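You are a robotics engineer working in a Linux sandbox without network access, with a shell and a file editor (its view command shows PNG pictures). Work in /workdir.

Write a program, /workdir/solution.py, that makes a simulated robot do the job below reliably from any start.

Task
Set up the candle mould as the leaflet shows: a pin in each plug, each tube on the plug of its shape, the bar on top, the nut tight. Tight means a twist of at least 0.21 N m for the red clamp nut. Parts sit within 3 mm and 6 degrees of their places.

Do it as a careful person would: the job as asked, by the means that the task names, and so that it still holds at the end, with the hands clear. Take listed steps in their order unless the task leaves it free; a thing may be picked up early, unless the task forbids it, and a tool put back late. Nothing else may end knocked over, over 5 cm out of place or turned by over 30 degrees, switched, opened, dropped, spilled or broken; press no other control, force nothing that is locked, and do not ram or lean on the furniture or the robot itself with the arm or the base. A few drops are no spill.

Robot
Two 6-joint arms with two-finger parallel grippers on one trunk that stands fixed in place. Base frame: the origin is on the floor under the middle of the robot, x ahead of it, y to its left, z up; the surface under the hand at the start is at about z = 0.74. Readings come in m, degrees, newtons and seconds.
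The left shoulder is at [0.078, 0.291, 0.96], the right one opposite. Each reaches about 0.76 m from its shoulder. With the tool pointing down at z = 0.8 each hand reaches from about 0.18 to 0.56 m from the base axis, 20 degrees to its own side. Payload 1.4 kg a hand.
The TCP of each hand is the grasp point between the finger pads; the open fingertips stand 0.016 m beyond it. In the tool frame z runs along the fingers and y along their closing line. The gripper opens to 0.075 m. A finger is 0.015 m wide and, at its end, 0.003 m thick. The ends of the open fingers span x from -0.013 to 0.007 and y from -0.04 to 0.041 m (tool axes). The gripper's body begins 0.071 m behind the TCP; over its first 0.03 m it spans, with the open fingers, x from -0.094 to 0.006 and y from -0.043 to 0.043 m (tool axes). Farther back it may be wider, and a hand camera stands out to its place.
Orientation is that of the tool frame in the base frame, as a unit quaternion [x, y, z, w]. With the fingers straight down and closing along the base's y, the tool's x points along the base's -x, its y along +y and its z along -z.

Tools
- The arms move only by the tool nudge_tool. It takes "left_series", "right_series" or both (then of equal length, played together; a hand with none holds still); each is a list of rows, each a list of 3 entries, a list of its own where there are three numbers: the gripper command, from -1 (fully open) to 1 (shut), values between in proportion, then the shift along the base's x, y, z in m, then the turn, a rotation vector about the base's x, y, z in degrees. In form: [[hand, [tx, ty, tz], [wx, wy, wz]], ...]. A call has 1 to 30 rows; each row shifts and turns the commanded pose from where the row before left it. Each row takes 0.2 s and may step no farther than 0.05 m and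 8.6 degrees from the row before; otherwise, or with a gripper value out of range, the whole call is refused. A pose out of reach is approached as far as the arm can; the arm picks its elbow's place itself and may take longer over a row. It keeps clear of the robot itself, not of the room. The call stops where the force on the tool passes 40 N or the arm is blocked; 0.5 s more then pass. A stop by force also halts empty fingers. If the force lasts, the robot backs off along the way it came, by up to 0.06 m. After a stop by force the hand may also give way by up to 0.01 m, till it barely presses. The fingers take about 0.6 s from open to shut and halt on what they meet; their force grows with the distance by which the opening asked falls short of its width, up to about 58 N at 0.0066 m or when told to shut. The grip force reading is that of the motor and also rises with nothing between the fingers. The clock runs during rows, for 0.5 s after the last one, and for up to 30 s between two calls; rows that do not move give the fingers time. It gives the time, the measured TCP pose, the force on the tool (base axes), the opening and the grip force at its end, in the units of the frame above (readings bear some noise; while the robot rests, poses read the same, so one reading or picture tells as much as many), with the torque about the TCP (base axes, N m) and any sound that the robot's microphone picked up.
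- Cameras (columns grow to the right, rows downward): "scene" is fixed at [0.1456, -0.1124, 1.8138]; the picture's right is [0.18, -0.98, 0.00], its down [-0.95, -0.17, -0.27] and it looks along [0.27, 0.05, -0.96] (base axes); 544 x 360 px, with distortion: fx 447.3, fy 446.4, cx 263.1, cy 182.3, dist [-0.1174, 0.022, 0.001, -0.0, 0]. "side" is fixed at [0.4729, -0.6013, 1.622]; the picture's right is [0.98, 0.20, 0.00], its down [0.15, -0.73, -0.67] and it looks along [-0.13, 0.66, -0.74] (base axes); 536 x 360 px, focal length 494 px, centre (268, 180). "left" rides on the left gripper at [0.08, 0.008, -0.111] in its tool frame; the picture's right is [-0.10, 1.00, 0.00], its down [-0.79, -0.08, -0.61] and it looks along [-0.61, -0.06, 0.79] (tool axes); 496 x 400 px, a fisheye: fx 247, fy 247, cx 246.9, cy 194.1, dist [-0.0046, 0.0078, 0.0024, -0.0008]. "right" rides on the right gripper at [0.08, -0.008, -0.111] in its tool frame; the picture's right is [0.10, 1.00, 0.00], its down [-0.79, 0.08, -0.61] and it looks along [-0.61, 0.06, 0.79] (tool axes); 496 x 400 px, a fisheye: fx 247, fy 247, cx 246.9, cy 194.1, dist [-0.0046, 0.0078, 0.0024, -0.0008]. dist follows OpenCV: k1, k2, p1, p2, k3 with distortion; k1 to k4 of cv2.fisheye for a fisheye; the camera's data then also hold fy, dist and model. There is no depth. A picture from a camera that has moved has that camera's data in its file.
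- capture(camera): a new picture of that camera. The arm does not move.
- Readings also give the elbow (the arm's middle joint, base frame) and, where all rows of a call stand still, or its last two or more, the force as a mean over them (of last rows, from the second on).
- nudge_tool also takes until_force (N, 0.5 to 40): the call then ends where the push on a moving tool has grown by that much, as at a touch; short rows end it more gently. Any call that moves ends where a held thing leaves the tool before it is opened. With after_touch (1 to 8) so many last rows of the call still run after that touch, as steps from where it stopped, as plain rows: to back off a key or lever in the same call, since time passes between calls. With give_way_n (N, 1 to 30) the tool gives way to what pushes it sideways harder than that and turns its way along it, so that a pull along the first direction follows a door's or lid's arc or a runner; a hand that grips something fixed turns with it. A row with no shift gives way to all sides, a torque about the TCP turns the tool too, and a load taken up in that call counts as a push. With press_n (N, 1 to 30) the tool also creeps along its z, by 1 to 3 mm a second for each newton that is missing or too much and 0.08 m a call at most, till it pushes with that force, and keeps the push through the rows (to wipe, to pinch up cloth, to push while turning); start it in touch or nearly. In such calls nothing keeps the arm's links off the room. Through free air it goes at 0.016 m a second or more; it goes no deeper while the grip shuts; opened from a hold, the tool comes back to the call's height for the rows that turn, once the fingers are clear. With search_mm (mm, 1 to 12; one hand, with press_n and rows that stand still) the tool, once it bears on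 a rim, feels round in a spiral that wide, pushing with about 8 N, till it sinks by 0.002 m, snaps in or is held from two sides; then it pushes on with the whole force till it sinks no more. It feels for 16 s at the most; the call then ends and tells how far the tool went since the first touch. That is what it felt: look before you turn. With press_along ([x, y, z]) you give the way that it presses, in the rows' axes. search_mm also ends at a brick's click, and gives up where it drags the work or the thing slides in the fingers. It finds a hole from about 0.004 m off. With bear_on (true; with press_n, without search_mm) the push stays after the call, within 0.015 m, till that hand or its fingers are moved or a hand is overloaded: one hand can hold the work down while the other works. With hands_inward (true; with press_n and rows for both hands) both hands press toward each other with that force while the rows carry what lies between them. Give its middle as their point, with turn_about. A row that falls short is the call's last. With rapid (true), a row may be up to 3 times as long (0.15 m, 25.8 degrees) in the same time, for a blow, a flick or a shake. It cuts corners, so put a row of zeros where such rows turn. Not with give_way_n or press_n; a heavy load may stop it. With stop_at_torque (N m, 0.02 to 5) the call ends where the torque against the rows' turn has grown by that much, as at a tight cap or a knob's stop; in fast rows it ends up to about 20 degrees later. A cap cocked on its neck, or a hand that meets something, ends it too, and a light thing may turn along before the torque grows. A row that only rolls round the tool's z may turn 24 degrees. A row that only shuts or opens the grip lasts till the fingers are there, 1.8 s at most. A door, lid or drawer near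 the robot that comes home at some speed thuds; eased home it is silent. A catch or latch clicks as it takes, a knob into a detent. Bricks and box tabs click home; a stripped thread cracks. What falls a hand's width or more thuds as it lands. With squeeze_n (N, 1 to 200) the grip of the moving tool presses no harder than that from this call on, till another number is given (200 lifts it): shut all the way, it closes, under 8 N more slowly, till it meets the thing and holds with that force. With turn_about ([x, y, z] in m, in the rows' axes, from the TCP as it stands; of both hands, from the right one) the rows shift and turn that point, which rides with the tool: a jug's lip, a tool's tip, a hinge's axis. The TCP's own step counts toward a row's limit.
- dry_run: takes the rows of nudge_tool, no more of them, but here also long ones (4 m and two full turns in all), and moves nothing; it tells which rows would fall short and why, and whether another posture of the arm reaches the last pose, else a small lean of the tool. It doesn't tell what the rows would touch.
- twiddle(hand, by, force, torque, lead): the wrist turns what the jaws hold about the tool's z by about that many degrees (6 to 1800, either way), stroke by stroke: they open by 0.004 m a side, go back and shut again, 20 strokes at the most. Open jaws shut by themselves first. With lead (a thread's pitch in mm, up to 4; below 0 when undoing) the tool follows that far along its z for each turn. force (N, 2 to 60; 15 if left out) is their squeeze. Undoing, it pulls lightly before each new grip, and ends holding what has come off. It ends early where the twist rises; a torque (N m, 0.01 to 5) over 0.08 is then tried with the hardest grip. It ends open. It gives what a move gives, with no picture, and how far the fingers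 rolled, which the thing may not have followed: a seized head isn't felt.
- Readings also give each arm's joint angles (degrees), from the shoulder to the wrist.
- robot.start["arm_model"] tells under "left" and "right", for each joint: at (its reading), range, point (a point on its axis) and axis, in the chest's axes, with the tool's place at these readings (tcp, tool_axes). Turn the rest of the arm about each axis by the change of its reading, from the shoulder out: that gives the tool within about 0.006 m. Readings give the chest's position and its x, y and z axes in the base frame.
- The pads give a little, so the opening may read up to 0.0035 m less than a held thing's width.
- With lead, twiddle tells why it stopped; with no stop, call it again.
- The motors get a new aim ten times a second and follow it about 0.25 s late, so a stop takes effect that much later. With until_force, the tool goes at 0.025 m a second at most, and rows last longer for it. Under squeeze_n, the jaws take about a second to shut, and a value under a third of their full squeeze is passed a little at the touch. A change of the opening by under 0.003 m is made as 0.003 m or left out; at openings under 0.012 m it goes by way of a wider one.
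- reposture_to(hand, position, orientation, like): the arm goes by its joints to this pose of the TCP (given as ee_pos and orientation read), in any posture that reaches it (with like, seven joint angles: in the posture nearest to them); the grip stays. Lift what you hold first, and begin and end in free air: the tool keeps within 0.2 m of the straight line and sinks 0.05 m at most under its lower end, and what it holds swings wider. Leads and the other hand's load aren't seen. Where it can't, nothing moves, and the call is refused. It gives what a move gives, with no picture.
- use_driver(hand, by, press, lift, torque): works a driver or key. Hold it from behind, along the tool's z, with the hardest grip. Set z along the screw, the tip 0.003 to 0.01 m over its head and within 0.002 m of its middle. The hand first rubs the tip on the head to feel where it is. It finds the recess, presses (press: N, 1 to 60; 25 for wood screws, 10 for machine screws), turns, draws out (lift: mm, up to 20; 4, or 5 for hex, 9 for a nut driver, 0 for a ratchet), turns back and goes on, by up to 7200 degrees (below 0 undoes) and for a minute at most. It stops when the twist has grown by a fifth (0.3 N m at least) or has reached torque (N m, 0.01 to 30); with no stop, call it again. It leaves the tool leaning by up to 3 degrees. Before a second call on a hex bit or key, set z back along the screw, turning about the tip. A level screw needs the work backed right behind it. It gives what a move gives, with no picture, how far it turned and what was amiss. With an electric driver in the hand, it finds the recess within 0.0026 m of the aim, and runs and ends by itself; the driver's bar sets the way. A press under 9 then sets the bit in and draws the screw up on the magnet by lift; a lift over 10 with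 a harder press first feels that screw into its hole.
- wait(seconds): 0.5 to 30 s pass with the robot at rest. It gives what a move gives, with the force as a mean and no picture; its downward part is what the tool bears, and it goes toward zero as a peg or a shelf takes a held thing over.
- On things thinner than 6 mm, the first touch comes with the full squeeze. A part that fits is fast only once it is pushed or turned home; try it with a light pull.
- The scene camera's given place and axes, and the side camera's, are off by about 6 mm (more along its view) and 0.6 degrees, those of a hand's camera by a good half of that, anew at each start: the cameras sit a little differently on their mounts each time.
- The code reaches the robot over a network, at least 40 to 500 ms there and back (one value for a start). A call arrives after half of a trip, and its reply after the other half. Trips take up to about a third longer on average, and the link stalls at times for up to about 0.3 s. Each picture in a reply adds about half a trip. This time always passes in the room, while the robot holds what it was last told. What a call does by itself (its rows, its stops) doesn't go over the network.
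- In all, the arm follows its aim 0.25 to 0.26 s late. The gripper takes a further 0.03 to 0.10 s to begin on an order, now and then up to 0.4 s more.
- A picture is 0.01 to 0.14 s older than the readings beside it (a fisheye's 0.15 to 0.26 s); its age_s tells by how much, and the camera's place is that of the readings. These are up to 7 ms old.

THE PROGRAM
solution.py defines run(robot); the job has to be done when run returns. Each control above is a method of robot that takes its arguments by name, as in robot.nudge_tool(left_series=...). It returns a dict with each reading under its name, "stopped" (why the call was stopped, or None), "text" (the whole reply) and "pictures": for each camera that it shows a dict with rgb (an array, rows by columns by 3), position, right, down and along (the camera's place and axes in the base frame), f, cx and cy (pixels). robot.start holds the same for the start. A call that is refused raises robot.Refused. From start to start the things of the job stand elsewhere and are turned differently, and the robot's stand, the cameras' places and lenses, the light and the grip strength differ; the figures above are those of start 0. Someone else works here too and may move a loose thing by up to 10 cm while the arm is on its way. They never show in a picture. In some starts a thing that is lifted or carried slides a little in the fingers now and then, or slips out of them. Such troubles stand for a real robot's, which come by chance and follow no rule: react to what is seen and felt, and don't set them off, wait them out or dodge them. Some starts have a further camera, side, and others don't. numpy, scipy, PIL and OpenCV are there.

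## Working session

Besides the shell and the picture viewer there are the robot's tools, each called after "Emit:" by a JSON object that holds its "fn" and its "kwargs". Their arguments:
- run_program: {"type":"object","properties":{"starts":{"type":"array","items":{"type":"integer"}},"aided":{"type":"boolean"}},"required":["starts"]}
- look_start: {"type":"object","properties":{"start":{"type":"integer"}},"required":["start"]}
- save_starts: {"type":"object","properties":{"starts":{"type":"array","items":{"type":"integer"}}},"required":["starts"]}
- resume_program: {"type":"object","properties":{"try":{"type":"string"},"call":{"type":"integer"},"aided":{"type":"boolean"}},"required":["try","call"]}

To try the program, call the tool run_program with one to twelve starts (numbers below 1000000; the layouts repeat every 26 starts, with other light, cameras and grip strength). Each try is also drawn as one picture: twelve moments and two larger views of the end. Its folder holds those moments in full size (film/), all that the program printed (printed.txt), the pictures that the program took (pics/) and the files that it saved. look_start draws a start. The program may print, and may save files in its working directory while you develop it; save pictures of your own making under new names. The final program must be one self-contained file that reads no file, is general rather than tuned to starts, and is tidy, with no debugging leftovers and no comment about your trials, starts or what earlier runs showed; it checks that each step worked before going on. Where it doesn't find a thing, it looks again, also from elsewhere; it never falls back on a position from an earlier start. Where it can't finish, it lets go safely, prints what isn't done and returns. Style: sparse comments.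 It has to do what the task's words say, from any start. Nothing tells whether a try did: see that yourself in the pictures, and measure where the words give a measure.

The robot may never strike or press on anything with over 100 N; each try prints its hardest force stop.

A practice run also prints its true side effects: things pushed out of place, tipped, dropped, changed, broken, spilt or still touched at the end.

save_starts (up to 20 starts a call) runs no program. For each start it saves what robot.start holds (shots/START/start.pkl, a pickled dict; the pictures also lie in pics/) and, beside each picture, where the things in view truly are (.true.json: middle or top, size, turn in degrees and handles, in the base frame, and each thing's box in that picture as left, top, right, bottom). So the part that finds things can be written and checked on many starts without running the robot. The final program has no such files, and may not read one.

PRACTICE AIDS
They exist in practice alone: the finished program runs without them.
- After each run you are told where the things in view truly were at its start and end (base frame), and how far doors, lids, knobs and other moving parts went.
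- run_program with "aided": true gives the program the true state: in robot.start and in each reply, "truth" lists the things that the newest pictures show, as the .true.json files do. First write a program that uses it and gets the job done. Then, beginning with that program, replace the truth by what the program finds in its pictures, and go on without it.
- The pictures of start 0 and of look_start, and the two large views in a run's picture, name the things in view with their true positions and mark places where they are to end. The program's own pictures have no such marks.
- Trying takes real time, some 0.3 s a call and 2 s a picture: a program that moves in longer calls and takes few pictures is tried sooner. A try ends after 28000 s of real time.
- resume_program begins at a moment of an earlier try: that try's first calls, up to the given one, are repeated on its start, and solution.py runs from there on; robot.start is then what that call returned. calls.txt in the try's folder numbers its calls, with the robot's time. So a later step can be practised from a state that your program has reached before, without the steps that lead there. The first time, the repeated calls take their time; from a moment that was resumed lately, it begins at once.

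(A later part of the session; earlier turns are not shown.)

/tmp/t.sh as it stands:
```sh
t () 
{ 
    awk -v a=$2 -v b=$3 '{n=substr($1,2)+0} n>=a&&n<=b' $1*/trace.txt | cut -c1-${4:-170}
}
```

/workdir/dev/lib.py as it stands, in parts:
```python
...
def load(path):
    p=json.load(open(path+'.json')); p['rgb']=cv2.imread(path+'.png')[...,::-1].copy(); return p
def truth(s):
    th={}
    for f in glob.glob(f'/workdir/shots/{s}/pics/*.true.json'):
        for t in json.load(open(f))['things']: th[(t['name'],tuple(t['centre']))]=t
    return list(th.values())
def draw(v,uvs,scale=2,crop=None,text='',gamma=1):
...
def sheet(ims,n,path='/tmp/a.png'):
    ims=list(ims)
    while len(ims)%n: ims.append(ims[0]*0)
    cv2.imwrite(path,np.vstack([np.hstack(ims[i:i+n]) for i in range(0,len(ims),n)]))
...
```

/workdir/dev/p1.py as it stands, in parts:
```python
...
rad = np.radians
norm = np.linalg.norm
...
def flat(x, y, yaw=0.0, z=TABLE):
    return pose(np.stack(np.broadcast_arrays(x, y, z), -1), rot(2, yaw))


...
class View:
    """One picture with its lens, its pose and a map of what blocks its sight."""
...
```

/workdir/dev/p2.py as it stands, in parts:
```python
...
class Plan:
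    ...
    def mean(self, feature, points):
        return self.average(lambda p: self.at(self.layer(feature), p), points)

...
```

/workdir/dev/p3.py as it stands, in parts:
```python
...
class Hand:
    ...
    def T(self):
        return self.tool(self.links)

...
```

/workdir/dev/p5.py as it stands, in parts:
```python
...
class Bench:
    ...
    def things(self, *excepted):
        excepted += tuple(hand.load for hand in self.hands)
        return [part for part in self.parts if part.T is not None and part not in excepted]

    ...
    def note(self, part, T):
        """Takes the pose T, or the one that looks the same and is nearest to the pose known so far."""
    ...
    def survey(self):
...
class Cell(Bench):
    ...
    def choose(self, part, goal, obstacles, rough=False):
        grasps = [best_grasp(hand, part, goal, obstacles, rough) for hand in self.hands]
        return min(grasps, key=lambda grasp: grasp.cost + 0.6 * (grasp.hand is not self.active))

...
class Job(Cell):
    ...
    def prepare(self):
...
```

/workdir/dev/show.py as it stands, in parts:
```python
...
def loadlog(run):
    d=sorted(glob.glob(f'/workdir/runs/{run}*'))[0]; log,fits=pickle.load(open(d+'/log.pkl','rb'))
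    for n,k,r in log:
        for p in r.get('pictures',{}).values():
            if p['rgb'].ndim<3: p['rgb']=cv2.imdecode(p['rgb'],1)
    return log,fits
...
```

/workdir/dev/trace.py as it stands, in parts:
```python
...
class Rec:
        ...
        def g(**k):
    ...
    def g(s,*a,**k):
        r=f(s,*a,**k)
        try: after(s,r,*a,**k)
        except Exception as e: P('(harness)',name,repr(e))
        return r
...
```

View /tmp/a.png

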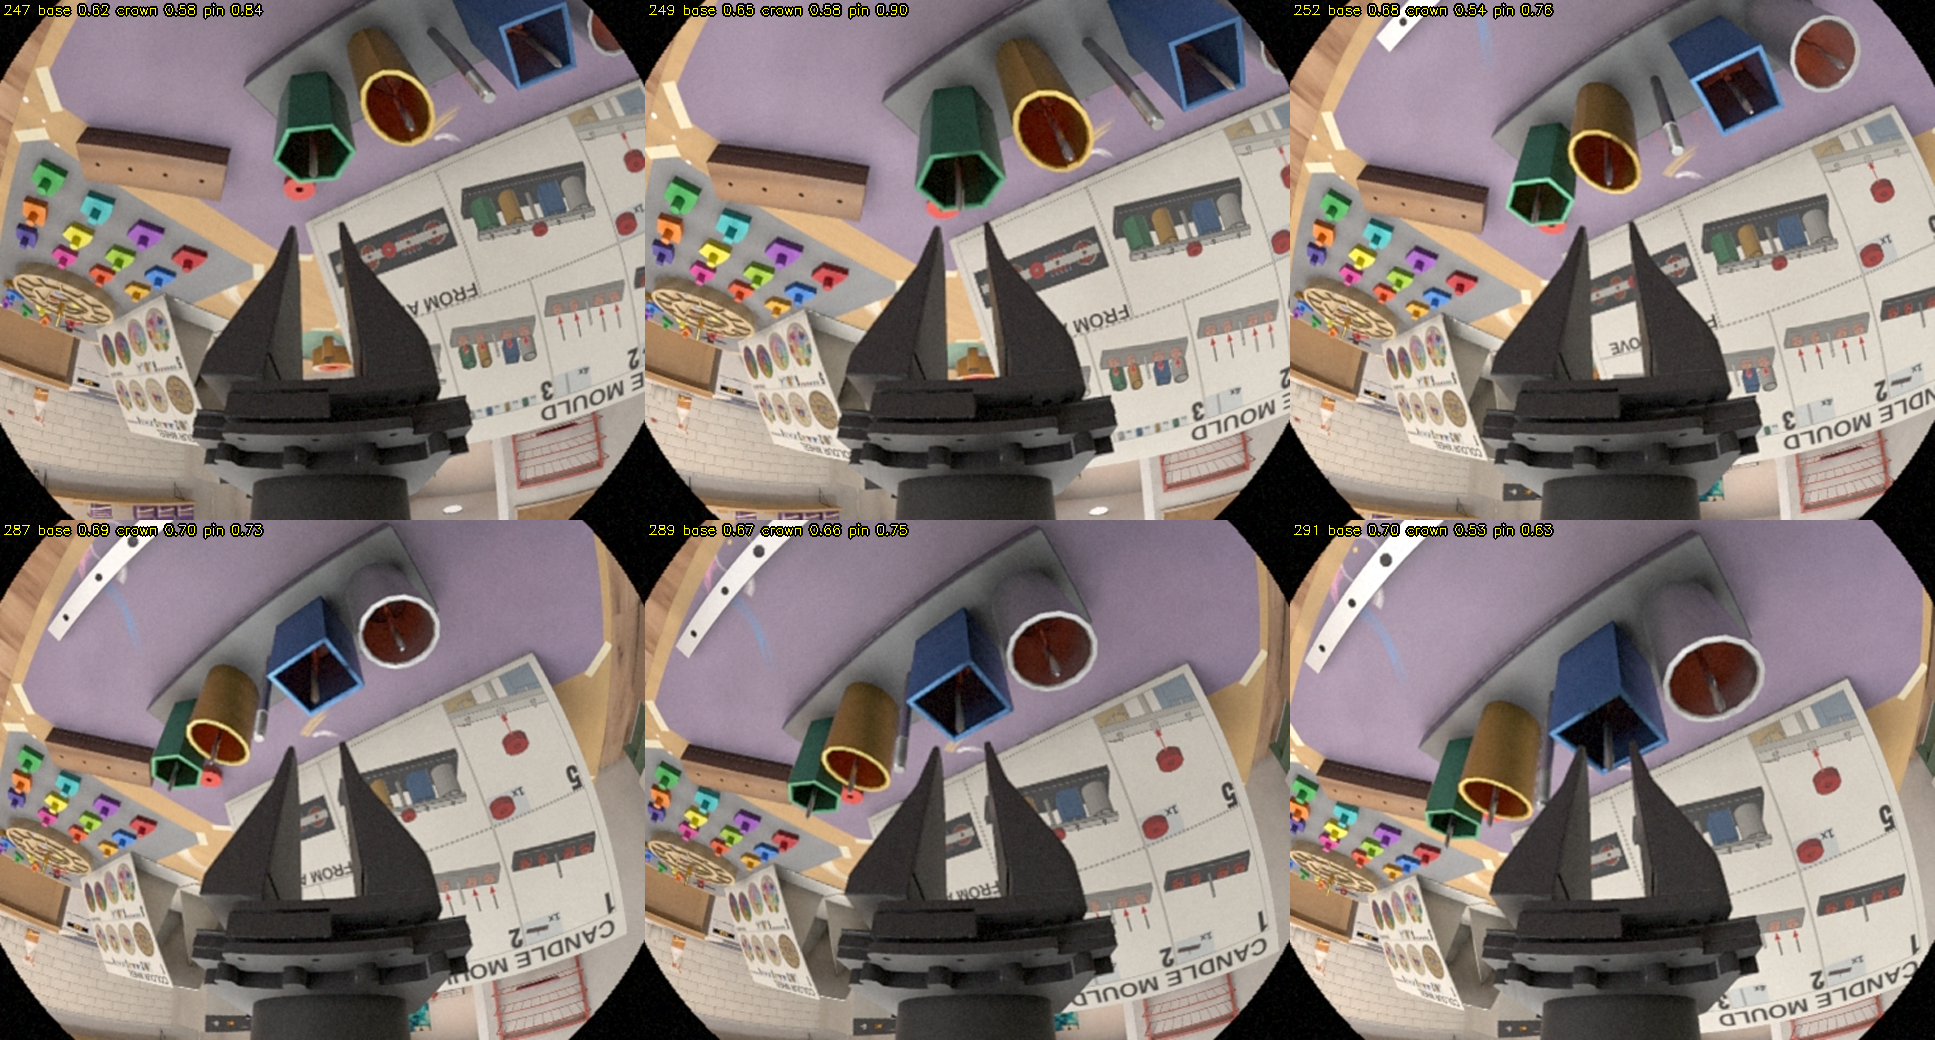

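```bash
cd /workdir/dev; cat > z3.py <<'E'
from show import *
import sys
run,off=sys.argv[1],int(sys.argv[2]); calls=list(map(int,sys.argv[3:]))
log,fits=loadlog(run); ims=[]
for c in calls:
    v=View(list(log[c-off][2]['pictures'].values())[0])
    F=[(uv,txt) for n,name,uv,txt in fits if n==c and name=='pin']
    for uv,txt in F:
        ctr=np.mean(uv,0) if len(uv) else (247,170)
        ims.append(draw(v,[(uv,(0,255,0))] if 0 else [],7,(*ctr,32,32),f'{c} {txt}',.6))
H,W=max(i.shape[0] for i in ims),max(i.shape[1] for i in ims)
sheet([cv2.copyMakeBorder(i,0,H-i.shape[0],0,W-i.shape[1],0) for i in ims],4)
E
python3 z3.py 021 244 254 287 289; cat lib.py
```

```text
import os,glob,json,pickle,time,sys
for _f in sorted(glob.glob('/workdir/dev/p[0-9].py')): exec(compile(open(_f).read(),_f,'exec'))
np.set_printoptions(precision=3,suppress=True,linewidth=200)
def load(path):
    p=json.load(open(path+'.json')); p['rgb']=cv2.imread(path+'.png')[...,::-1].copy(); return p
def truth(s):
    th={}
    for f in glob.glob(f'/workdir/shots/{s}/pics/*.true.json'):
        for t in json.load(open(f))['things']: th[(t['name'],tuple(t['centre']))]=t
    return list(th.values())
def draw(v,uvs,scale=2,crop=None,text='',gamma=1):
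    im=np.ascontiguousarray((255*(v.image[...,::-1].clip(0,255)/255)**gamma).astype(np.uint8))
    im=cv2.resize(im,None,fx=scale,fy=scale,interpolation=cv2.INTER_CUBIC)
    for uv,c in uvs:
        for u in np.reshape(uv,(-1,2)):
            if np.all(np.abs(u)<2000): cv2.circle(im,tuple(np.round(((u+.5)*scale-.5)*16).astype(int)),14,c,-1,cv2.LINE_AA,4)
    if crop is not None:
        x,y,w,h=[int(a*scale) for a in crop]; im=cv2.copyMakeBorder(im,h,h,w,w,cv2.BORDER_CONSTANT); x=int(np.clip(x,0,im.shape[1]-2*w)); y=int(np.clip(y,0,im.shape[0]-2*h)); im=im[y+h-h//2:y+2*h-h//2,x+w-w//2:x+2*w-w//2].copy()
    for k,t in enumerate(text.split('\n')): cv2.putText(im,t,(3,14+15*k),0,.45,(0,0,0),3); cv2.putText(im,t,(3,14+15*k),0,.45,(0,255,255),1)
    return im
def overlay(v,part,T): return v.project(apply(T,visible_edges(v,part,T)[:,:3]))
def sheet(ims,n,path='/tmp/a.png'):
    ims=list(ims)
    while len(ims)%n: ims.append(ims[0]*0)
    cv2.imwrite(path,np.vstack([np.hstack(ims[i:i+n]) for i in range(0,len(ims),n)]))
def state(path):
    import io
    class Un(pickle.Unpickler):
        def persistent_load(s,n): return globals().get(n) or (None if n=="R" else type(n,(),{}))
    job=Job.__new__(Job); job.__dict__=Un(io.BytesIO(pickle.load(open(path,'rb'))['job'])).load(); return job
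```

View /tmp/a.png

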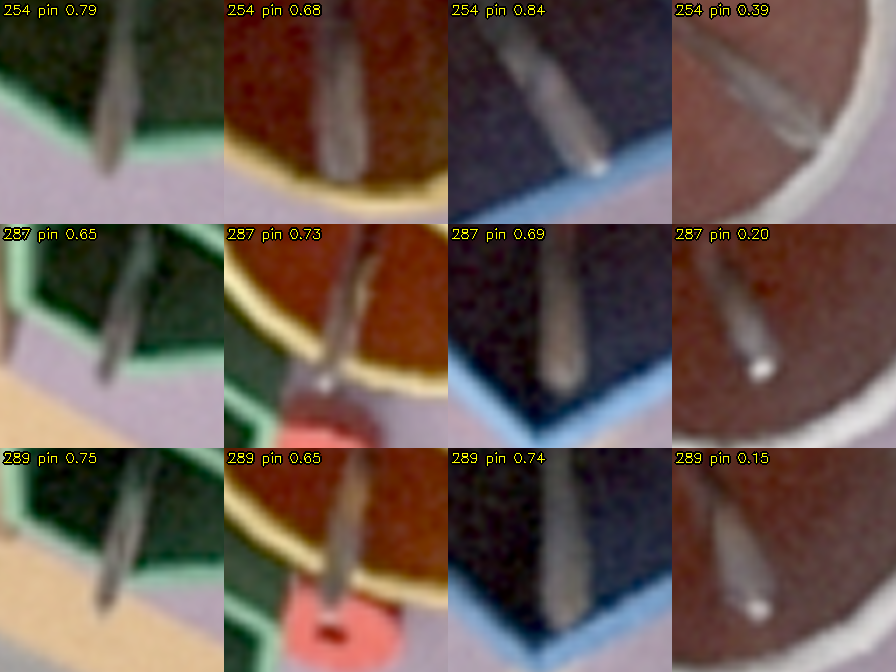

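```bash
cd /workdir/runs; . /tmp/t.sh; t 021 520 640 170 | grep -v "fit \|gap 3[89]" | cut -c1-150 | tail -105
```

```text
[520 1206s]  turn at 3.7 True [ 0.5  2.3  2.6  0.3 -0.1  0.6] F [0.8, -0.5, -0.8] Tz -0.04
[521 1208s]   gap 0.0 -> 29.1 force 26.5
[522 1213s]  turn at 3.7 True [  1.1   0.    1.9   0.1  -0.2 -88.9] F [-5.0, 1.6, 0.1] Tz 0.01
[524 1219s]  turn at 3.4 True [-0.2  1.8  1.4  0.2  0.1  0.5] F [1.5, -0.4, -0.1] Tz -0.03
[525 1221s]   gap 0.0 -> 29.1 force 27.9
[526 1226s] STOP stopped in row 16 (left hand): the torque grew by the amount asked; the commanded pose is now the measured one
[526 1226s]  turn at 3.4 False [  1.3   0.    1.2   0.8  -0.1 -77.8] F [2.5, -0.5, 1.4] Tz -0.11
[527 1228s]   gap 0.0 -> 28.8 force 56.1
[528 1230s]  turn at 3.4 True [  1.8   0.1   0.6   0.3  -0.1 -80.7] F [-0.8, -1.0, 0.2] Tz 0.1
[529 1232s]  turn at 3.4 True [  0.8   0.8   0.9   0.1  -0.1 -85. ] F [-2.8, 0.5, -0.3] Tz 0.09
[530 1234s]  turn at 3.4 True [  1.7   0.3   1.   -0.1  -0.2 -88.9] F [-3.5, 1.0, 0.2] Tz 0.05
[531 1236s]  turn at 3.4 True [  0.6   0.4   1.1  -0.1  -0.2 -93. ] F [0.4, 1.0, 0.2] Tz 0.12
[533 1242s]  turn at 3.1 True [ 1.1  1.5  1.5  0.1 -0.5 -0. ] F [3.8, -1.1, 0.0] Tz -0.05
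[534 1244s]   gap 0.0 -> 29.1 force 25.4
[535 1249s]  turn at 3.1 True [  2.8  -0.3   0.3   0.1  -0.2 -89.1] F [-5.0, 1.4, -0.5] Tz 0.05
[537 1255s]  turn at 2.8 True [ 1.9  1.8  1.4  0.1 -0.4  0.3] F [3.3, 0.1, -0.2] Tz -0.06
[538 1257s]   gap 0.0 -> 28.8 force 27.7
[539 1262s]  turn at 2.8 True [  2.6  -0.4   0.5  -0.1  -0.2 -88.9] F [-3.1, 0.6, -0.3] Tz 0.07
[541 1268s]  turn at 2.5 True [ 1.4  1.1  1.6 -0.1 -0.4  0.2] F [2.6, -0.9, -1.0] Tz -0.06
[542 1270s]   gap 0.0 -> 29.1 force 25.8
[543 1277s]  turn at 2.5 True [  2.9  -0.5   0.8  -0.2  -0.2 -89.2] F [-3.9, 1.3, -0.4] Tz 0.07
[545 1283s]  turn at 2.2 True [ 1.   3.2  0.4  0.4 -0.5  0.2] F [1.2, 0.5, 0.0] Tz -0.04
[546 1285s]   gap 0.0 -> 29.1 force 26.0
[547 1290s] STOP stopped in row 17 (left hand): the torque grew by the amount asked; the commanded pose is now the measured one
[547 1290s]  turn at 2.2 False [  3.   -0.4  -0.1   0.4  -0.4 -84. ] F [1.5, -0.2, 0.8] Tz -0.06
[548 1291s]   gap 0.0 -> 28.5 force 56.1
[549 1293s]  turn at 2.2 True [  1.7   0.2  -0.1   0.2  -0.4 -86.9] F [-0.9, 0.6, 0.2] Tz 0.08
[550 1295s]  turn at 2.2 True [  2.2  -0.4  -0.    0.2  -0.4 -91.3] F [-1.6, 0.4, -0.7] Tz 0.07
[552 1301s]  turn at 1.9 True [ 1.5  2.1  0.6  0.2 -0.3  0.2] F [4.1, -0.4, -0.7] Tz -0.02
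[553 1303s]   gap 0.0 -> 29.1 force 25.9
[554 1309s] STOP stopped in row 15 (left hand): the torque grew by the amount asked; the commanded pose is now the measured one
[554 1309s]  turn at 1.9 False [  1.7   0.1   0.    0.2  -0.3 -79.1] F [0.2, -0.4, -0.5] Tz -0.05
[555 1310s]   gap 0.0 -> 28.8 force 56.0
[556 1312s]  turn at 1.9 True [  1.2   0.4  -0.3   0.4  -0.1 -82.2] F [-4.3, 1.5, -0.8] Tz 0.09
[557 1314s]  turn at 1.9 True [  2.3   0.2  -0.3   0.2  -0.2 -86. ] F [-3.0, 0.9, -0.5] Tz 0.08
[558 1316s]  turn at 1.9 True [  1.4   0.1  -0.4   0.3  -0.3 -90. ] F [-3.6, 4.0, 0.1] Tz 0.11
[560 1322s]  turn at 1.6 True [-0.3  2.   0.1  0.3  0.1  0.1] F [3.1, -0.6, -0.5] Tz -0.01
[561 1324s]   gap 0.0 -> 29.1 force 26.5
[562 1330s] STOP stopped in row 16 (left hand): the torque grew by the amount asked; the commanded pose is now the measured one
[562 1330s]  turn at 1.6 False [  1.6   0.1   0.1   0.6  -0.2 -78.3] F [2.4, -1.0, 0.5] Tz -0.05
[563 1331s]   gap 0.0 -> 28.5 force 56.0
[564 1333s]  turn at 1.6 True [  1.8  -0.1  -0.5   0.2  -0.1 -80.8] F [-0.9, -0.1, -0.1] Tz 0.09
[565 1336s]  turn at 1.6 True [  0.9   0.2  -0.3   0.   -0.1 -85.3] F [-0.2, 1.1, 0.3] Tz 0.1
[566 1338s]  turn at 1.6 True [  1.4  -0.4  -0.3   0.3  -0.1 -89.7] F [-3.0, 1.0, 0.9] Tz 0.03
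[568 1344s]  turn at 1.2 True [ 0.4  2.6 -0.6  0.3 -0.2  0.4] F [2.1, -0.1, -1.7] Tz -0.03
[569 1345s]   gap 0.0 -> 29.1 force 25.1
[570 1351s]  turn at 1.2 True [  1.8  -0.   -1.3   0.1  -0.2 -88.8] F [-4.4, 2.0, -0.3] Tz 0.09
[572 1357s]  turn at 0.9 True [ 1.5  3.7 -1.4  0.5 -0.3  0.4] F [1.0, -0.4, 0.1] Tz -0.04
[573 1359s]   gap 0.0 -> 28.8 force 27.9
[574 1364s] STOP stopped in row 16 (left hand): the torque grew by the amount asked; the commanded pose is now the measured one
[574 1364s]  turn at 0.9 False [  2.9   0.2  -1.5   0.6  -0.3 -76.2] F [3.8, -1.6, 1.2] Tz -0.1
[575 1365s]   gap 0.0 -> 28.5 force 56.0
[576 1368s]  turn at 0.9 True [  2.2   0.8  -1.6   0.5  -0.3 -78.4] F [-1.3, 2.0, 0.4] Tz 0.09
[577 1370s]  turn at 0.9 True [  2.3   0.6  -1.8   0.3  -0.4 -82.6] F [-3.0, 1.4, -0.6] Tz 0.09
[578 1372s]  turn at 0.9 True [  2.1   0.1  -1.8   0.2  -0.4 -86.5] F [-2.1, 2.5, 0.6] Tz 0.06
[579 1374s]  turn at 0.9 True [  2.2   0.2  -2.2   0.4  -0.3 -90.7] F [-4.2, 1.5, -0.3] Tz 0.1
[581 1380s]  turn at 0.6 True [ 0.1  2.1 -0.5  0.1 -0.1  0.5] F [2.5, -1.0, -0.5] Tz -0.07
[582 1382s]   gap 0.0 -> 29.1 force 26.9
[583 1387s]  turn at 0.6 True [  1.5   0.1  -1.3  -0.1  -0.1 -88.8] F [-3.7, 1.7, 0.8] Tz 0.03
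[585 1393s]  turn at 0.3 True [ 0.6  2.2 -1.3  0.  -0.3  0.4] F [2.4, -1.3, 0.1] Tz -0.05
[586 1395s]   gap 0.0 -> 28.8 force 26.0
[587 1400s]  turn at 0.3 True [  7.7  -1.7  -1.5   0.4  -0.8 -88.2] F [-2.3, 2.1, 0.9] Tz 0.07
[589 1406s]  turn at 0.0 True [-0.5  2.2 -0.7  0.   0.1  0.6] F [4.2, -1.2, -0.5] Tz -0.05
[590 1408s]   gap 0.0 -> 30.9 force 26.9
[591 1412s] ! slip [] hand [466.  151.4 861.2]
[591 1412s] STOP stopped in row 13 (left hand): the held thing left the tool; the commanded pose is now the measured one
[591 1412s]  turn at 0.0 False [-20.7  -3.1   3.6  -3.5   3.9 -67. ] F [-1.4, 0.9, 0.5] Tz -0.04
[592 1413s]   gap 0.0 -> 0.0 force 44.8
[593 1415s]  turn at 0.0 True [-17.8  -4.7   3.1  -3.4   2.8 -71.4] F [-3.9, -3.2, 0.2] Tz 0.06
[594 1417s]  turn at 0.0 True [-17.2  -6.2   3.2  -3.7   2.1 -75.8] F [-2.6, -2.9, 0.4] Tz 0.04
[595 1419s]  turn at 0.0 True [-16.4  -6.8   3.2  -3.9   1.7 -79.9] F [-4.4, -2.7, 0.7] Tz 0.05
[596 1421s]  turn at 0.0 True [-16.   -7.3   3.4  -4.    1.3 -83.7] F [-2.8, -2.1, 2.1] Tz 0.02
[597 1424s]  turn at 0.0 True [-15.6  -7.3   3.8  -4.    1.2 -87.8] F [-4.4, -2.2, 0.2] Tz 0.07
[598 1426s]  turn at 0.0 True [-15.4  -7.7   3.7  -4.4   0.8 -91.7] F [-3.7, -2.3, 0.2] Tz 0.02
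[600 1432s]  turn at 0.0 True [ 0.8  1.8 -0.3  0.9 -0.5 -0.2] F [1.9, -1.5, -0.1] Tz -0.09
[601 1434s]   gap 0.0 -> 30.9 force 25.4
[602 1438s] ! slip [] hand [465.1 152.2 860.4]
[602 1438s] STOP stopped in row 13 (left hand): the held thing left the tool; the commanded pose is now the measured one
[602 1438s]  turn at 0.0 False [ 23.4   2.3   2.8   3.1  -3.5 -63.7] F [0.4, 0.7, 0.1] Tz -0.04
[603 1440s]   gap 0.0 -> 0.0 force 44.3
[604 1442s]  turn at 0.0 True [ 21.    1.8   1.9   2.7  -3.1 -66.1] F [-3.1, 4.8, 2.6] Tz 0.03
[605 1444s]  turn at 0.0 True [ 21.1   1.4   2.    2.9  -3.1 -70.1] F [-3.5, 5.0, 1.3] Tz 0.08
[606 1446s]  turn at 0.0 True [ 21.2   0.6   2.    2.9  -3.2 -74. ] F [-4.4, 5.6, 1.1] Tz 0.06
[607 1448s]  turn at 0.0 True [ 21.2   0.1   1.9   2.8  -3.3 -77.8] F [-2.1, 5.7, 2.1] Tz 0.02
[608 1450s]  turn at 0.0 True [ 21.4  -0.5   2.    3.   -3.4 -82. ] F [-2.2, 5.6, 2.2] Tz 0.05
[609 1453s]  turn at 0.0 True [ 21.5  -1.    2.    3.3  -3.3 -86.2] F [-4.3, 4.9, 1.2] Tz 0.03
[610 1455s]  turn at 0.0 True [ 21.2  -1.4   1.9   3.1  -3.4 -90.2] F [-5.0, 6.2, 0.0] Tz 0.08
[612 1461s]  turn at 0.0 True [-1.7  2.5 -2.5 -0.1  0.1 -0.3] F [2.2, -0.1, -0.8] Tz -0.09
[613 1463s]   gap 0.0 -> 30.9 force 26.9
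[614 1466s] STOP stopped in row 7 (left hand): the torque grew by the amount asked; the commanded pose is now the measured one
[614 1466s]  turn at 0.0 False [  0.9   2.9  -2.7   0.4  -0.1 -18.7] F [0.4, -0.5, 0.8] Tz -0.12
[615 1467s]   gap 0.0 -> 28.8 force 56.3
[616 1469s]  turn at 0.0 True [  1.1   2.8  -2.9   0.8  -0.  -19.3] F [-2.4, -0.6, 1.1] Tz 0.48
[619 1475s]    line True [-0.9 -0.1 -3.3 -0.   0.5  0.8]
[620 1475s] left [ 0.2 -0.2 -0.3 -0.   0.1  0.2] (array([-0. , -0. , -0.3]), 259.0, 0)
[620 1475s] ==== step 12 engage [None]
[621 1482s]   travel left [ 0.3 -1.  -0.4 -0.2  0.2  0.7]
[622 1482s] DONE pin 1.4/0/2 pin 1.0/0/1 pin 0.2/0/1 pin 1.4/0/2 squ 0.2/1/0 ova 1.0/0/0 rou 1.0/0/0 hex 0.2/0/0 bar 1.0/0/0 nut 0.3/0/0
```

```bash
cd /workdir/dev; cat > n2.py <<'E'
from show import *
import sys
run,off,a,b=sys.argv[1],*map(int,sys.argv[2:5])
log,fits=loadlog(run)
for c in range(a,min(b,len(log)+off)):
    n,k,r=log[c-off]
    t=[t for t in r.get('truth',[]) if 'nut' in t['name']]; bs=[t for t in r.get('truth',[]) if 'mould base' in t['name']]; br=[t for t in r.get('truth',[]) if 'bar' in t['name']]
    side='left' if 'left_series' in k else 'right'
    if n!='capture': print(c,{x:y for x,y in k.items() if 'series' not in x},len(k.get(side+'_series',[])),[(x['centre'],x['yaw']) for x in t],[x['yaw'] for x in bs+br],r[side+'_finger_gap'],r[side+'_wrist_torque'])
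if len(sys.argv)>5: print(t, r['text'])
E
python3 n2.py 021 244 578 620 1; ls ../runs/021_start0; tail -30 ../runs/021_start0/printed.txt
```

```text
578 {} 6 [([0.48, 0.145, 0.848], -34.0)] [-90.0, 90.0] 0.0285 [0.06, 0.3, 0.06]
579 {} 6 [([0.48, 0.145, 0.848], -38.0)] [-90.0, 90.0] 0.0285 [-0.04, -0.08, 0.1]
580 {} 2 [([0.48, 0.145, 0.848], -38.0)] [-90.0, 90.0] 0.0387 [0.08, 0.0, 0.04]
581 {} 18 [([0.48, 0.145, 0.848], -38.0)] [-90.0, 90.0] 0.0387 [-0.05, -0.02, -0.07]
582 {'squeeze_n': 30} 2 [([0.48, 0.145, 0.848], -38.0)] [-90.0, 90.0] 0.0291 [-0.01, 0.04, -0.03]
583 {'stop_at_torque': 0.25} 18 [([0.48, 0.145, 0.848], -127.0)] [-90.0, 90.0] 0.0291 [0.03, 0.18, 0.03]
584 {} 2 [([0.48, 0.145, 0.848], -127.0)] [-90.0, 90.0] 0.039 [0.07, -0.06, 0.09]
585 {} 18 [([0.48, 0.145, 0.848], -127.0)] [-90.0, 90.0] 0.039 [-0.05, 0.0, -0.05]
586 {'squeeze_n': 30} 2 [([0.48, 0.145, 0.848], -127.0)] [-90.0, 90.0] 0.0288 [-0.19, 0.12, -0.08]
587 {'stop_at_torque': 0.25} 18 [([0.48, 0.145, 0.847], 171.0)] [-90.0, 90.0] 0.03 [-0.06, 0.1, 0.07]
588 {} 2 [([0.48, 0.145, 0.847], 171.0)] [-90.0, 90.0] 0.039 [0.07, -0.03, 0.05]
589 {} 18 [([0.48, 0.145, 0.847], 171.0)] [-90.0, 90.0] 0.039 [-0.03, -0.03, -0.05]
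590 {'squeeze_n': 30} 2 [([0.48, 0.145, 0.847], 171.0)] [-90.0, 90.0] 0.0309 [-0.01, -0.04, -0.01]
591 {'stop_at_torque': 0.25} 18 [([0.48, 0.145, 0.847], 171.0)] [-90.0, 90.0] 0.0 [-0.03, 0.03, -0.04]
592 {'squeeze_n': 200} 2 [([0.48, 0.145, 0.847], 171.0)] [-90.0, 90.0] 0.0 [0.0, 0.05, 0.02]
593 {} 6 [([0.48, 0.145, 0.847], 171.0)] [-90.0, 90.0] 0.0 [-0.12, -0.06, 0.06]
594 {} 6 [([0.48, 0.145, 0.847], 171.0)] [-90.0, 90.0] 0.0 [-0.08, -0.01, 0.04]
595 {} 6 [([0.48, 0.145, 0.847], 171.0)] [-90.0, 90.0] 0.0 [-0.04, -0.06, 0.05]
596 {} 6 [([0.48, 0.145, 0.847], 171.0)] [-90.0, 90.0] 0.0 [-0.04, -0.04, 0.02]
597 {} 6 [([0.48, 0.145, 0.847], 171.0)] [-90.0, 90.0] 0.0 [-0.04, -0.07, 0.07]
598 {} 6 [([0.48, 0.145, 0.847], 171.0)] [-90.0, 90.0] 0.0 [-0.04, -0.03, 0.02]
599 {} 2 [([0.48, 0.145, 0.847], 171.0)] [-90.0, 90.0] 0.0387 [-0.07, -0.08, 0.08]
600 {} 18 [([0.48, 0.145, 0.847], 171.0)] [-90.0, 90.0] 0.039 [-0.01, -0.08, -0.09]
601 {'squeeze_n': 30} 2 [([0.48, 0.145, 0.847], 171.0)] [-90.0, 90.0] 0.0309 [0.07, -0.02, -0.05]
602 {'stop_at_torque': 0.25} 18 [([0.48, 0.145, 0.847], 170.0)] [-90.0, 90.0] 0.0 [0.04, -0.02, -0.04]
603 {'squeeze_n': 200} 2 [([0.48, 0.145, 0.847], 170.0)] [-90.0, 90.0] 0.0 [0.05, 0.01, -0.01]
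604 {} 6 [([0.48, 0.145, 0.847], 170.0)] [-90.0, 90.0] 0.0 [0.05, -0.1, 0.03]
605 {} 6 [([0.48, 0.145, 0.847], 170.0)] [-90.0, 90.0] 0.0 [0.11, -0.02, 0.08]
606 {} 6 [([0.48, 0.145, 0.847], 170.0)] [-90.0, 90.0] 0.0 [0.05, -0.03, 0.06]
607 {} 6 [([0.48, 0.145, 0.847], 170.0)] [-90.0, 90.0] 0.0 [0.05, -0.06, 0.02]
608 {} 6 [([0.48, 0.145, 0.847], 170.0)] [-90.0, 90.0] 0.0 [0.08, -0.04, 0.05]
609 {} 6 [([0.48, 0.145, 0.847], 170.0)] [-90.0, 90.0] 0.0 [0.07, -0.07, 0.03]
610 {} 6 [([0.48, 0.145, 0.847], 170.0)] [-90.0, 90.0] 0.0 [0.06, -0.08, 0.08]
611 {} 2 [([0.48, 0.145, 0.847], 170.0)] [-90.0, 90.0] 0.0387 [0.0, -0.07, 0.02]
612 {} 18 [([0.48, 0.145, 0.847], 170.0)] [-90.0, 90.0] 0.039 [0.01, -0.03, -0.09]
613 {'squeeze_n': 30} 2 [([0.48, 0.145, 0.847], 170.0)] [-90.0, 90.0] 0.0309 [-0.1, -0.01, 0.02]
614 {'stop_at_torque': 0.25} 18 [([0.48, 0.145, 0.847], 170.0)] [-90.0, 90.0] 0.0291 [0.07, 0.0, -0.12]
615 {'squeeze_n': 200} 2 [([0.48, 0.145, 0.847], 170.0)] [-90.0, 90.0] 0.0288 [0.01, 0.04, -0.06]
616 {} 6 [([0.48, 0.145, 0.847], 169.0)] [-90.0, 90.0] 0.0288 [0.09, -0.26, 0.48]
617 {} 4 [([0.48, 0.145, 0.847], 169.0)] [-90.0, 90.0] 0.0288 [0.15, -0.31, 0.03]
618 {} 2 [([0.48, 0.145, 0.847], 169.0)] [-90.0, 90.0] 0.0387 [0.01, -0.05, -0.03]
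619 {} 12 [([0.48, 0.145, 0.847], 169.0)] [-90.0, 90.0] 0.0387 [0.02, -0.05, -0.04]
[{'name': 'red clamp nut', 'centre': [0.48, 0.145, 0.847], 'size': [0.032, 0.032, 0.015], 'yaw': 169.0, 'tilt': 0, 'foot_top_z': [0.84, 0.855]}] time: 1475.4
left_ee_pos: [0.4731, 0.1454, 0.9095]
left_orientation: [0.241, 0.96, -0.05, 0.134]
left_ft_force: [-0.7, -0.5, -1.8]
left_wrist_torque: [0.02, -0.05, -0.04]
left_finger_gap: 0.0387
left_grip_force: 0.1
left_joint angles: [19.8, 33.7, 0.0, 76.2, 54.2, 85.9, -7.8]
left_elbow: [0.217, 0.244, 1.1801]
right_ee_pos: [0.2235, -0.5025, 1.0732]
right_orientation: [0.401, 0.889, -0.103, 0.196]
right_ft_force: [0.0, 0.4, 0.7]
right_wrist_torque: [0.0, -0.01, -0.01]
right_finger_gap: 0.0135
right_grip_force: 0.1
right_joint angles: [-50.3, -12.9, 0.0, 95.4, 71.9, 90.7, -1.9]
right_elbow: [0.0349, -0.2701, 1.2171]
left joints allow a turn about the tool's z of: [110.0, -130.0]
chest position: [0.0001, 0.0, 0.9599]
chest axes: [[1.0, 0.0, 0.0], [0.0, 1.0, 0.0], [0.0, 0.0, 1.0]]
calls.txt
film
film.png
log.pkl
pics
printed.txt
solution.py
state10.pkl
state11.pkl
state12.pkl
state9.pkl
trace.txt
[364 794s] ! straight [1.2 2.3] t[0. 2.]/1 | [0.3 2.2] t[0. 2.]/1 | [0.3 0.9] t[2. 2.]/2 | [-0.9 -1. ] t[0. 2.]/1
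[591 1412s] ! slip [] hand [466.  151.4 861.2]
[602 1438s] ! slip [] hand [465.1 152.2 860.4]
[622 1482s] DONE pin 1.4/0/2 pin 1.0/0/1 pin 0.2/0/1 pin 1.4/0/2 squ 0.2/1/0 ova 1.0/0/0 rou 1.0/0/0 hex 0.2/0/0 bar 1.0/0/0 nut 0.3/0/0
```

```bash
cd /workdir/dev; cat t5.py ed.py; grep -n "grasp nut" ../runs/021*/trace.txt ../runs/020*/trace.txt | cut -c1-140
```

```text
"""offline: survey + look-ahead staging on all layouts (start pictures, arms in view)"""
from lib import *
from multiprocessing import Pool
cv2.setNumThreads(1)
class R:
    def capture(s,camera): return s.start
def one(s):
    r=R(); r.start=pickle.load(open(f'../shots/{s}/start.pkl','rb')); j=Job(r); t0=time.time(); th=truth(s)
    try: j.survey()
    except Trouble as e: return f'{s} {e}'
    out=f'{s:2d} '
    for t in th:
        for p in j.tubes+[j.bar,j.nut]:
            if p.name.split()[0] in t['name']:
                if p.T is None or norm(p.T[:2,3]-t['centre'][:2])>.03: out+=' miss:'+p.name[:3]+('?' if p.T is None else '!'); p.T=flat(*t['centre'][:2],rad(t['yaw']))
    if any(p.T is None for p in j.parts): return out+' incomplete'
    j.park=lambda h:None; j.calibrate=lambda h:None; j.survey=lambda:None; j.prepare()
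    def pick(part,spot,rough):
        nonlocal out
        g=j.choose(part,spot,j.things(part),True); part.T=g.goal
        out+=' [stage %s %.1f tilt %.0f w%.0f -> %s]'%(part.name[:3],g.cost,np.degrees(np.arccos(-g.G[2,2])),g.width*1e3,(inv(j.base.T)@spot)[:2,3].round(2))
    j.pick=pick; j.put_down=lambda g:None; j.track=lambda *a:True
    for k,part in enumerate(j.order):
        if k in (0,4,5,6,7,8,9): j.review()
        g=j.choose(part,j.base.T@part.place,j.things(part)); j.active=g.hand
        out+=' %s%s%.1f/%.0f'%(part.name[:2],g.hand.side[0].upper(),g.cost,np.degrees(np.arccos(-g.G[2,2]))); part.seat=part.place; part.in_block=False; part.T=j.base.T@part.place
    return out+' %.0fs'%(time.time()-t0)
with Pool(2) as p:
    for r in p.imap(one,[int(a) for a in sys.argv[1:]] or range(26)): print(r,flush=True)
def edit(f,*pairs):
    f='/workdir/dev/'+f; s=open(f).read()
    for a,b in pairs:
        assert s.count(a)==1,(a,s.count(a)); s=s.replace(a,b)
    open(f,'w').write(s)
../runs/021_start0/trace.txt:400:[435 964s] grasp nut cost 4.1 left tilt 30 pinch [ 0.   0.  10.7] 
../runs/021_start0/trace.txt:450:[464 1030s] grasp nut cost 2.6 left tilt 15 pinch [ 0.   0.  11.8] 
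../runs/020_start1/trace.txt:486:[281 595s] grasp nut cost 2.9 right tilt 15 pinch [0.  0.  9.8] 
../runs/020_start10/trace.txt:96:[44 121s] grasp nut cost 3.7 right tilt 35 pinch [ 0.   0.  10.9] rough
```

```bash
cd /workdir/dev; cat > t7.py <<'E'
"""offline: cost of pinching seated pins with various sweeps"""
from lib import *
from multiprocessing import Pool
cv2.setNumThreads(1)
class R:
    def capture(s,camera): return s.start
def one(s):
    r=R(); r.start=pickle.load(open(f'../shots/{s}/start.pkl','rb')); j=Job(r); th=truth(s); j.survey()
    for t in th:
        for p in j.tubes+[j.bar,j.nut]:
            if p.name.split()[0] in t['name'] and (p.T is None or norm(p.T[:2,3]-t['centre'][:2])>.03): j.note(p,flat(*t['centre'][:2],rad(t['yaw'])))
    j.park=lambda h:None; j.calibrate=lambda h:None; j.survey=lambda:None; j.prepare()
    for part in j.order[:8]: part.seat=part.place; part.in_block=False; part.T=j.base.T@part.place
    out=f'{s:2d} '
    for pin in sorted(j.pins,key=lambda p:p.place[0,3]):
        out+=' |'
        for sw in (6,4):
            pin.sweep=sw; g=j.choose(pin,pin.T,j.things(pin)); out+=' %s%.1f/%.0f'%(g.hand.side[0].upper(),g.cost,np.degrees(np.arccos(-g.G[2,2])))
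    return out
with Pool(2) as p:
    for r in p.imap(one,[int(a) for a in sys.argv[1:]] or range(26)): print(r,flush=True)
E
timeout 560 python3 t7.py
```

```text
 0  | L3.8/20 L3.7/20 | L3.6/15 L3.5/15 | L3.5/10 L3.4/15 | L3.5/10 L3.4/10
 1  | R3.6/15 R3.5/15 | R3.8/20 R3.6/20 | R4.2/25 R4.0/25 | L3.9/20 L3.8/20
 2  | R4.4/30 R4.2/30 | L4.9/40 L4.5/35 | L4.2/25 L4.0/25 | L3.9/20 L3.8/20
 3  | R4.1/25 R4.0/25 | R4.4/30 R4.2/30 | L4.6/35 L4.3/30 | L4.2/25 L4.0/25
 4  | R4.5/30 R4.2/30 | L5.0/35 L4.5/35 | L5.6/50 L5.0/40 | L6.4/50 L5.5/50
 5  | R3.9/20 R3.7/20 | L4.1/25 L3.9/25 | L3.7/15 L3.6/15 | L3.6/15 L3.5/15
 6  | R3.9/20 R3.8/20 | R4.3/30 R4.1/25 | L3.9/20 L3.7/20 | L3.7/15 L3.6/15
 7  | R3.8/20 R3.7/20 | R4.1/25 R3.9/25 | L3.8/20 L3.6/20 | L3.6/15 L3.5/15
 8  | R3.7/15 R3.6/15 | R3.9/20 R3.8/20 | L4.0/20 L3.9/20 | L3.8/20 L3.6/20
 9  | R3.8/20 R3.7/20 | R4.1/25 R4.0/25 | L3.8/20 L3.7/20 | L3.6/15 L3.5/15
10  | R4.1/25 R3.9/25 | R4.4/30 R4.2/30 | L4.5/30 L4.2/30 | L4.1/25 L4.0/25
11  | R3.8/20 R3.7/20 | R4.0/25 R3.9/25 | L3.7/15 L3.6/20 | L3.6/15 L3.5/15
12  | R4.2/25 R4.0/25 | L3.9/20 L3.8/20 | L3.6/15 L3.5/15 | L3.6/15 L3.5/15
13  | R5.0/35 R4.5/35 | L4.6/35 L4.2/30 | L4.1/25 L3.9/25 | L3.9/20 L3.7/20
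14  | R4.0/25 R3.9/25 | R4.3/30 R4.1/25 | L4.4/30 L4.2/30 | L4.1/25 L3.9/25
15  | R3.9/20 R3.7/20 | L4.2/25 L4.0/25 | L3.7/15 L3.6/20 | L3.6/15 L3.5/15
16  | R3.8/20 R3.7/20 | R4.1/25 R3.9/25 | L3.8/20 L3.6/20 | L3.6/15 L3.5/15
17  | R3.8/20 R3.7/20 | R4.0/25 R3.9/25 | L3.7/15 L3.6/15 | L3.6/15 L3.5/15
18  | L4.1/25 L3.9/25 | L3.9/20 L3.8/20 | L3.8/20 L3.7/20 | L3.8/20 L3.6/20
19  | R3.9/20 R3.8/20 | R4.6/35 R4.3/30 | L6.2/55 L5.5/45 | L6.6/63 L5.8/50
20  | R4.1/25 R3.9/25 | R4.4/30 R4.2/30 | L4.6/35 L4.2/30 | L4.2/25 L4.0/25
21  | R3.6/15 R3.6/15 | R3.8/20 R3.7/20 | L3.9/20 L3.8/20 | L3.7/15 L3.6/15
22  | R3.9/20 R3.8/20 | L4.1/25 L3.9/25 | L3.7/15 L3.6/15 | L3.6/15 L3.5/15
23  | R4.1/25 R3.9/25 | R4.4/30 R4.2/30 | L4.4/30 L4.2/30 | L4.1/25 L3.9/25
24  | L4.8/35 L4.4/30 | L4.3/30 L4.1/25 | L3.9/20 L3.8/20 | L3.8/20 L3.7/20
25  | R3.6/15 R3.5/15 | R3.8/20 R3.7/20 | L3.9/20 L3.8/20 | L3.7/15 L3.6/15
```

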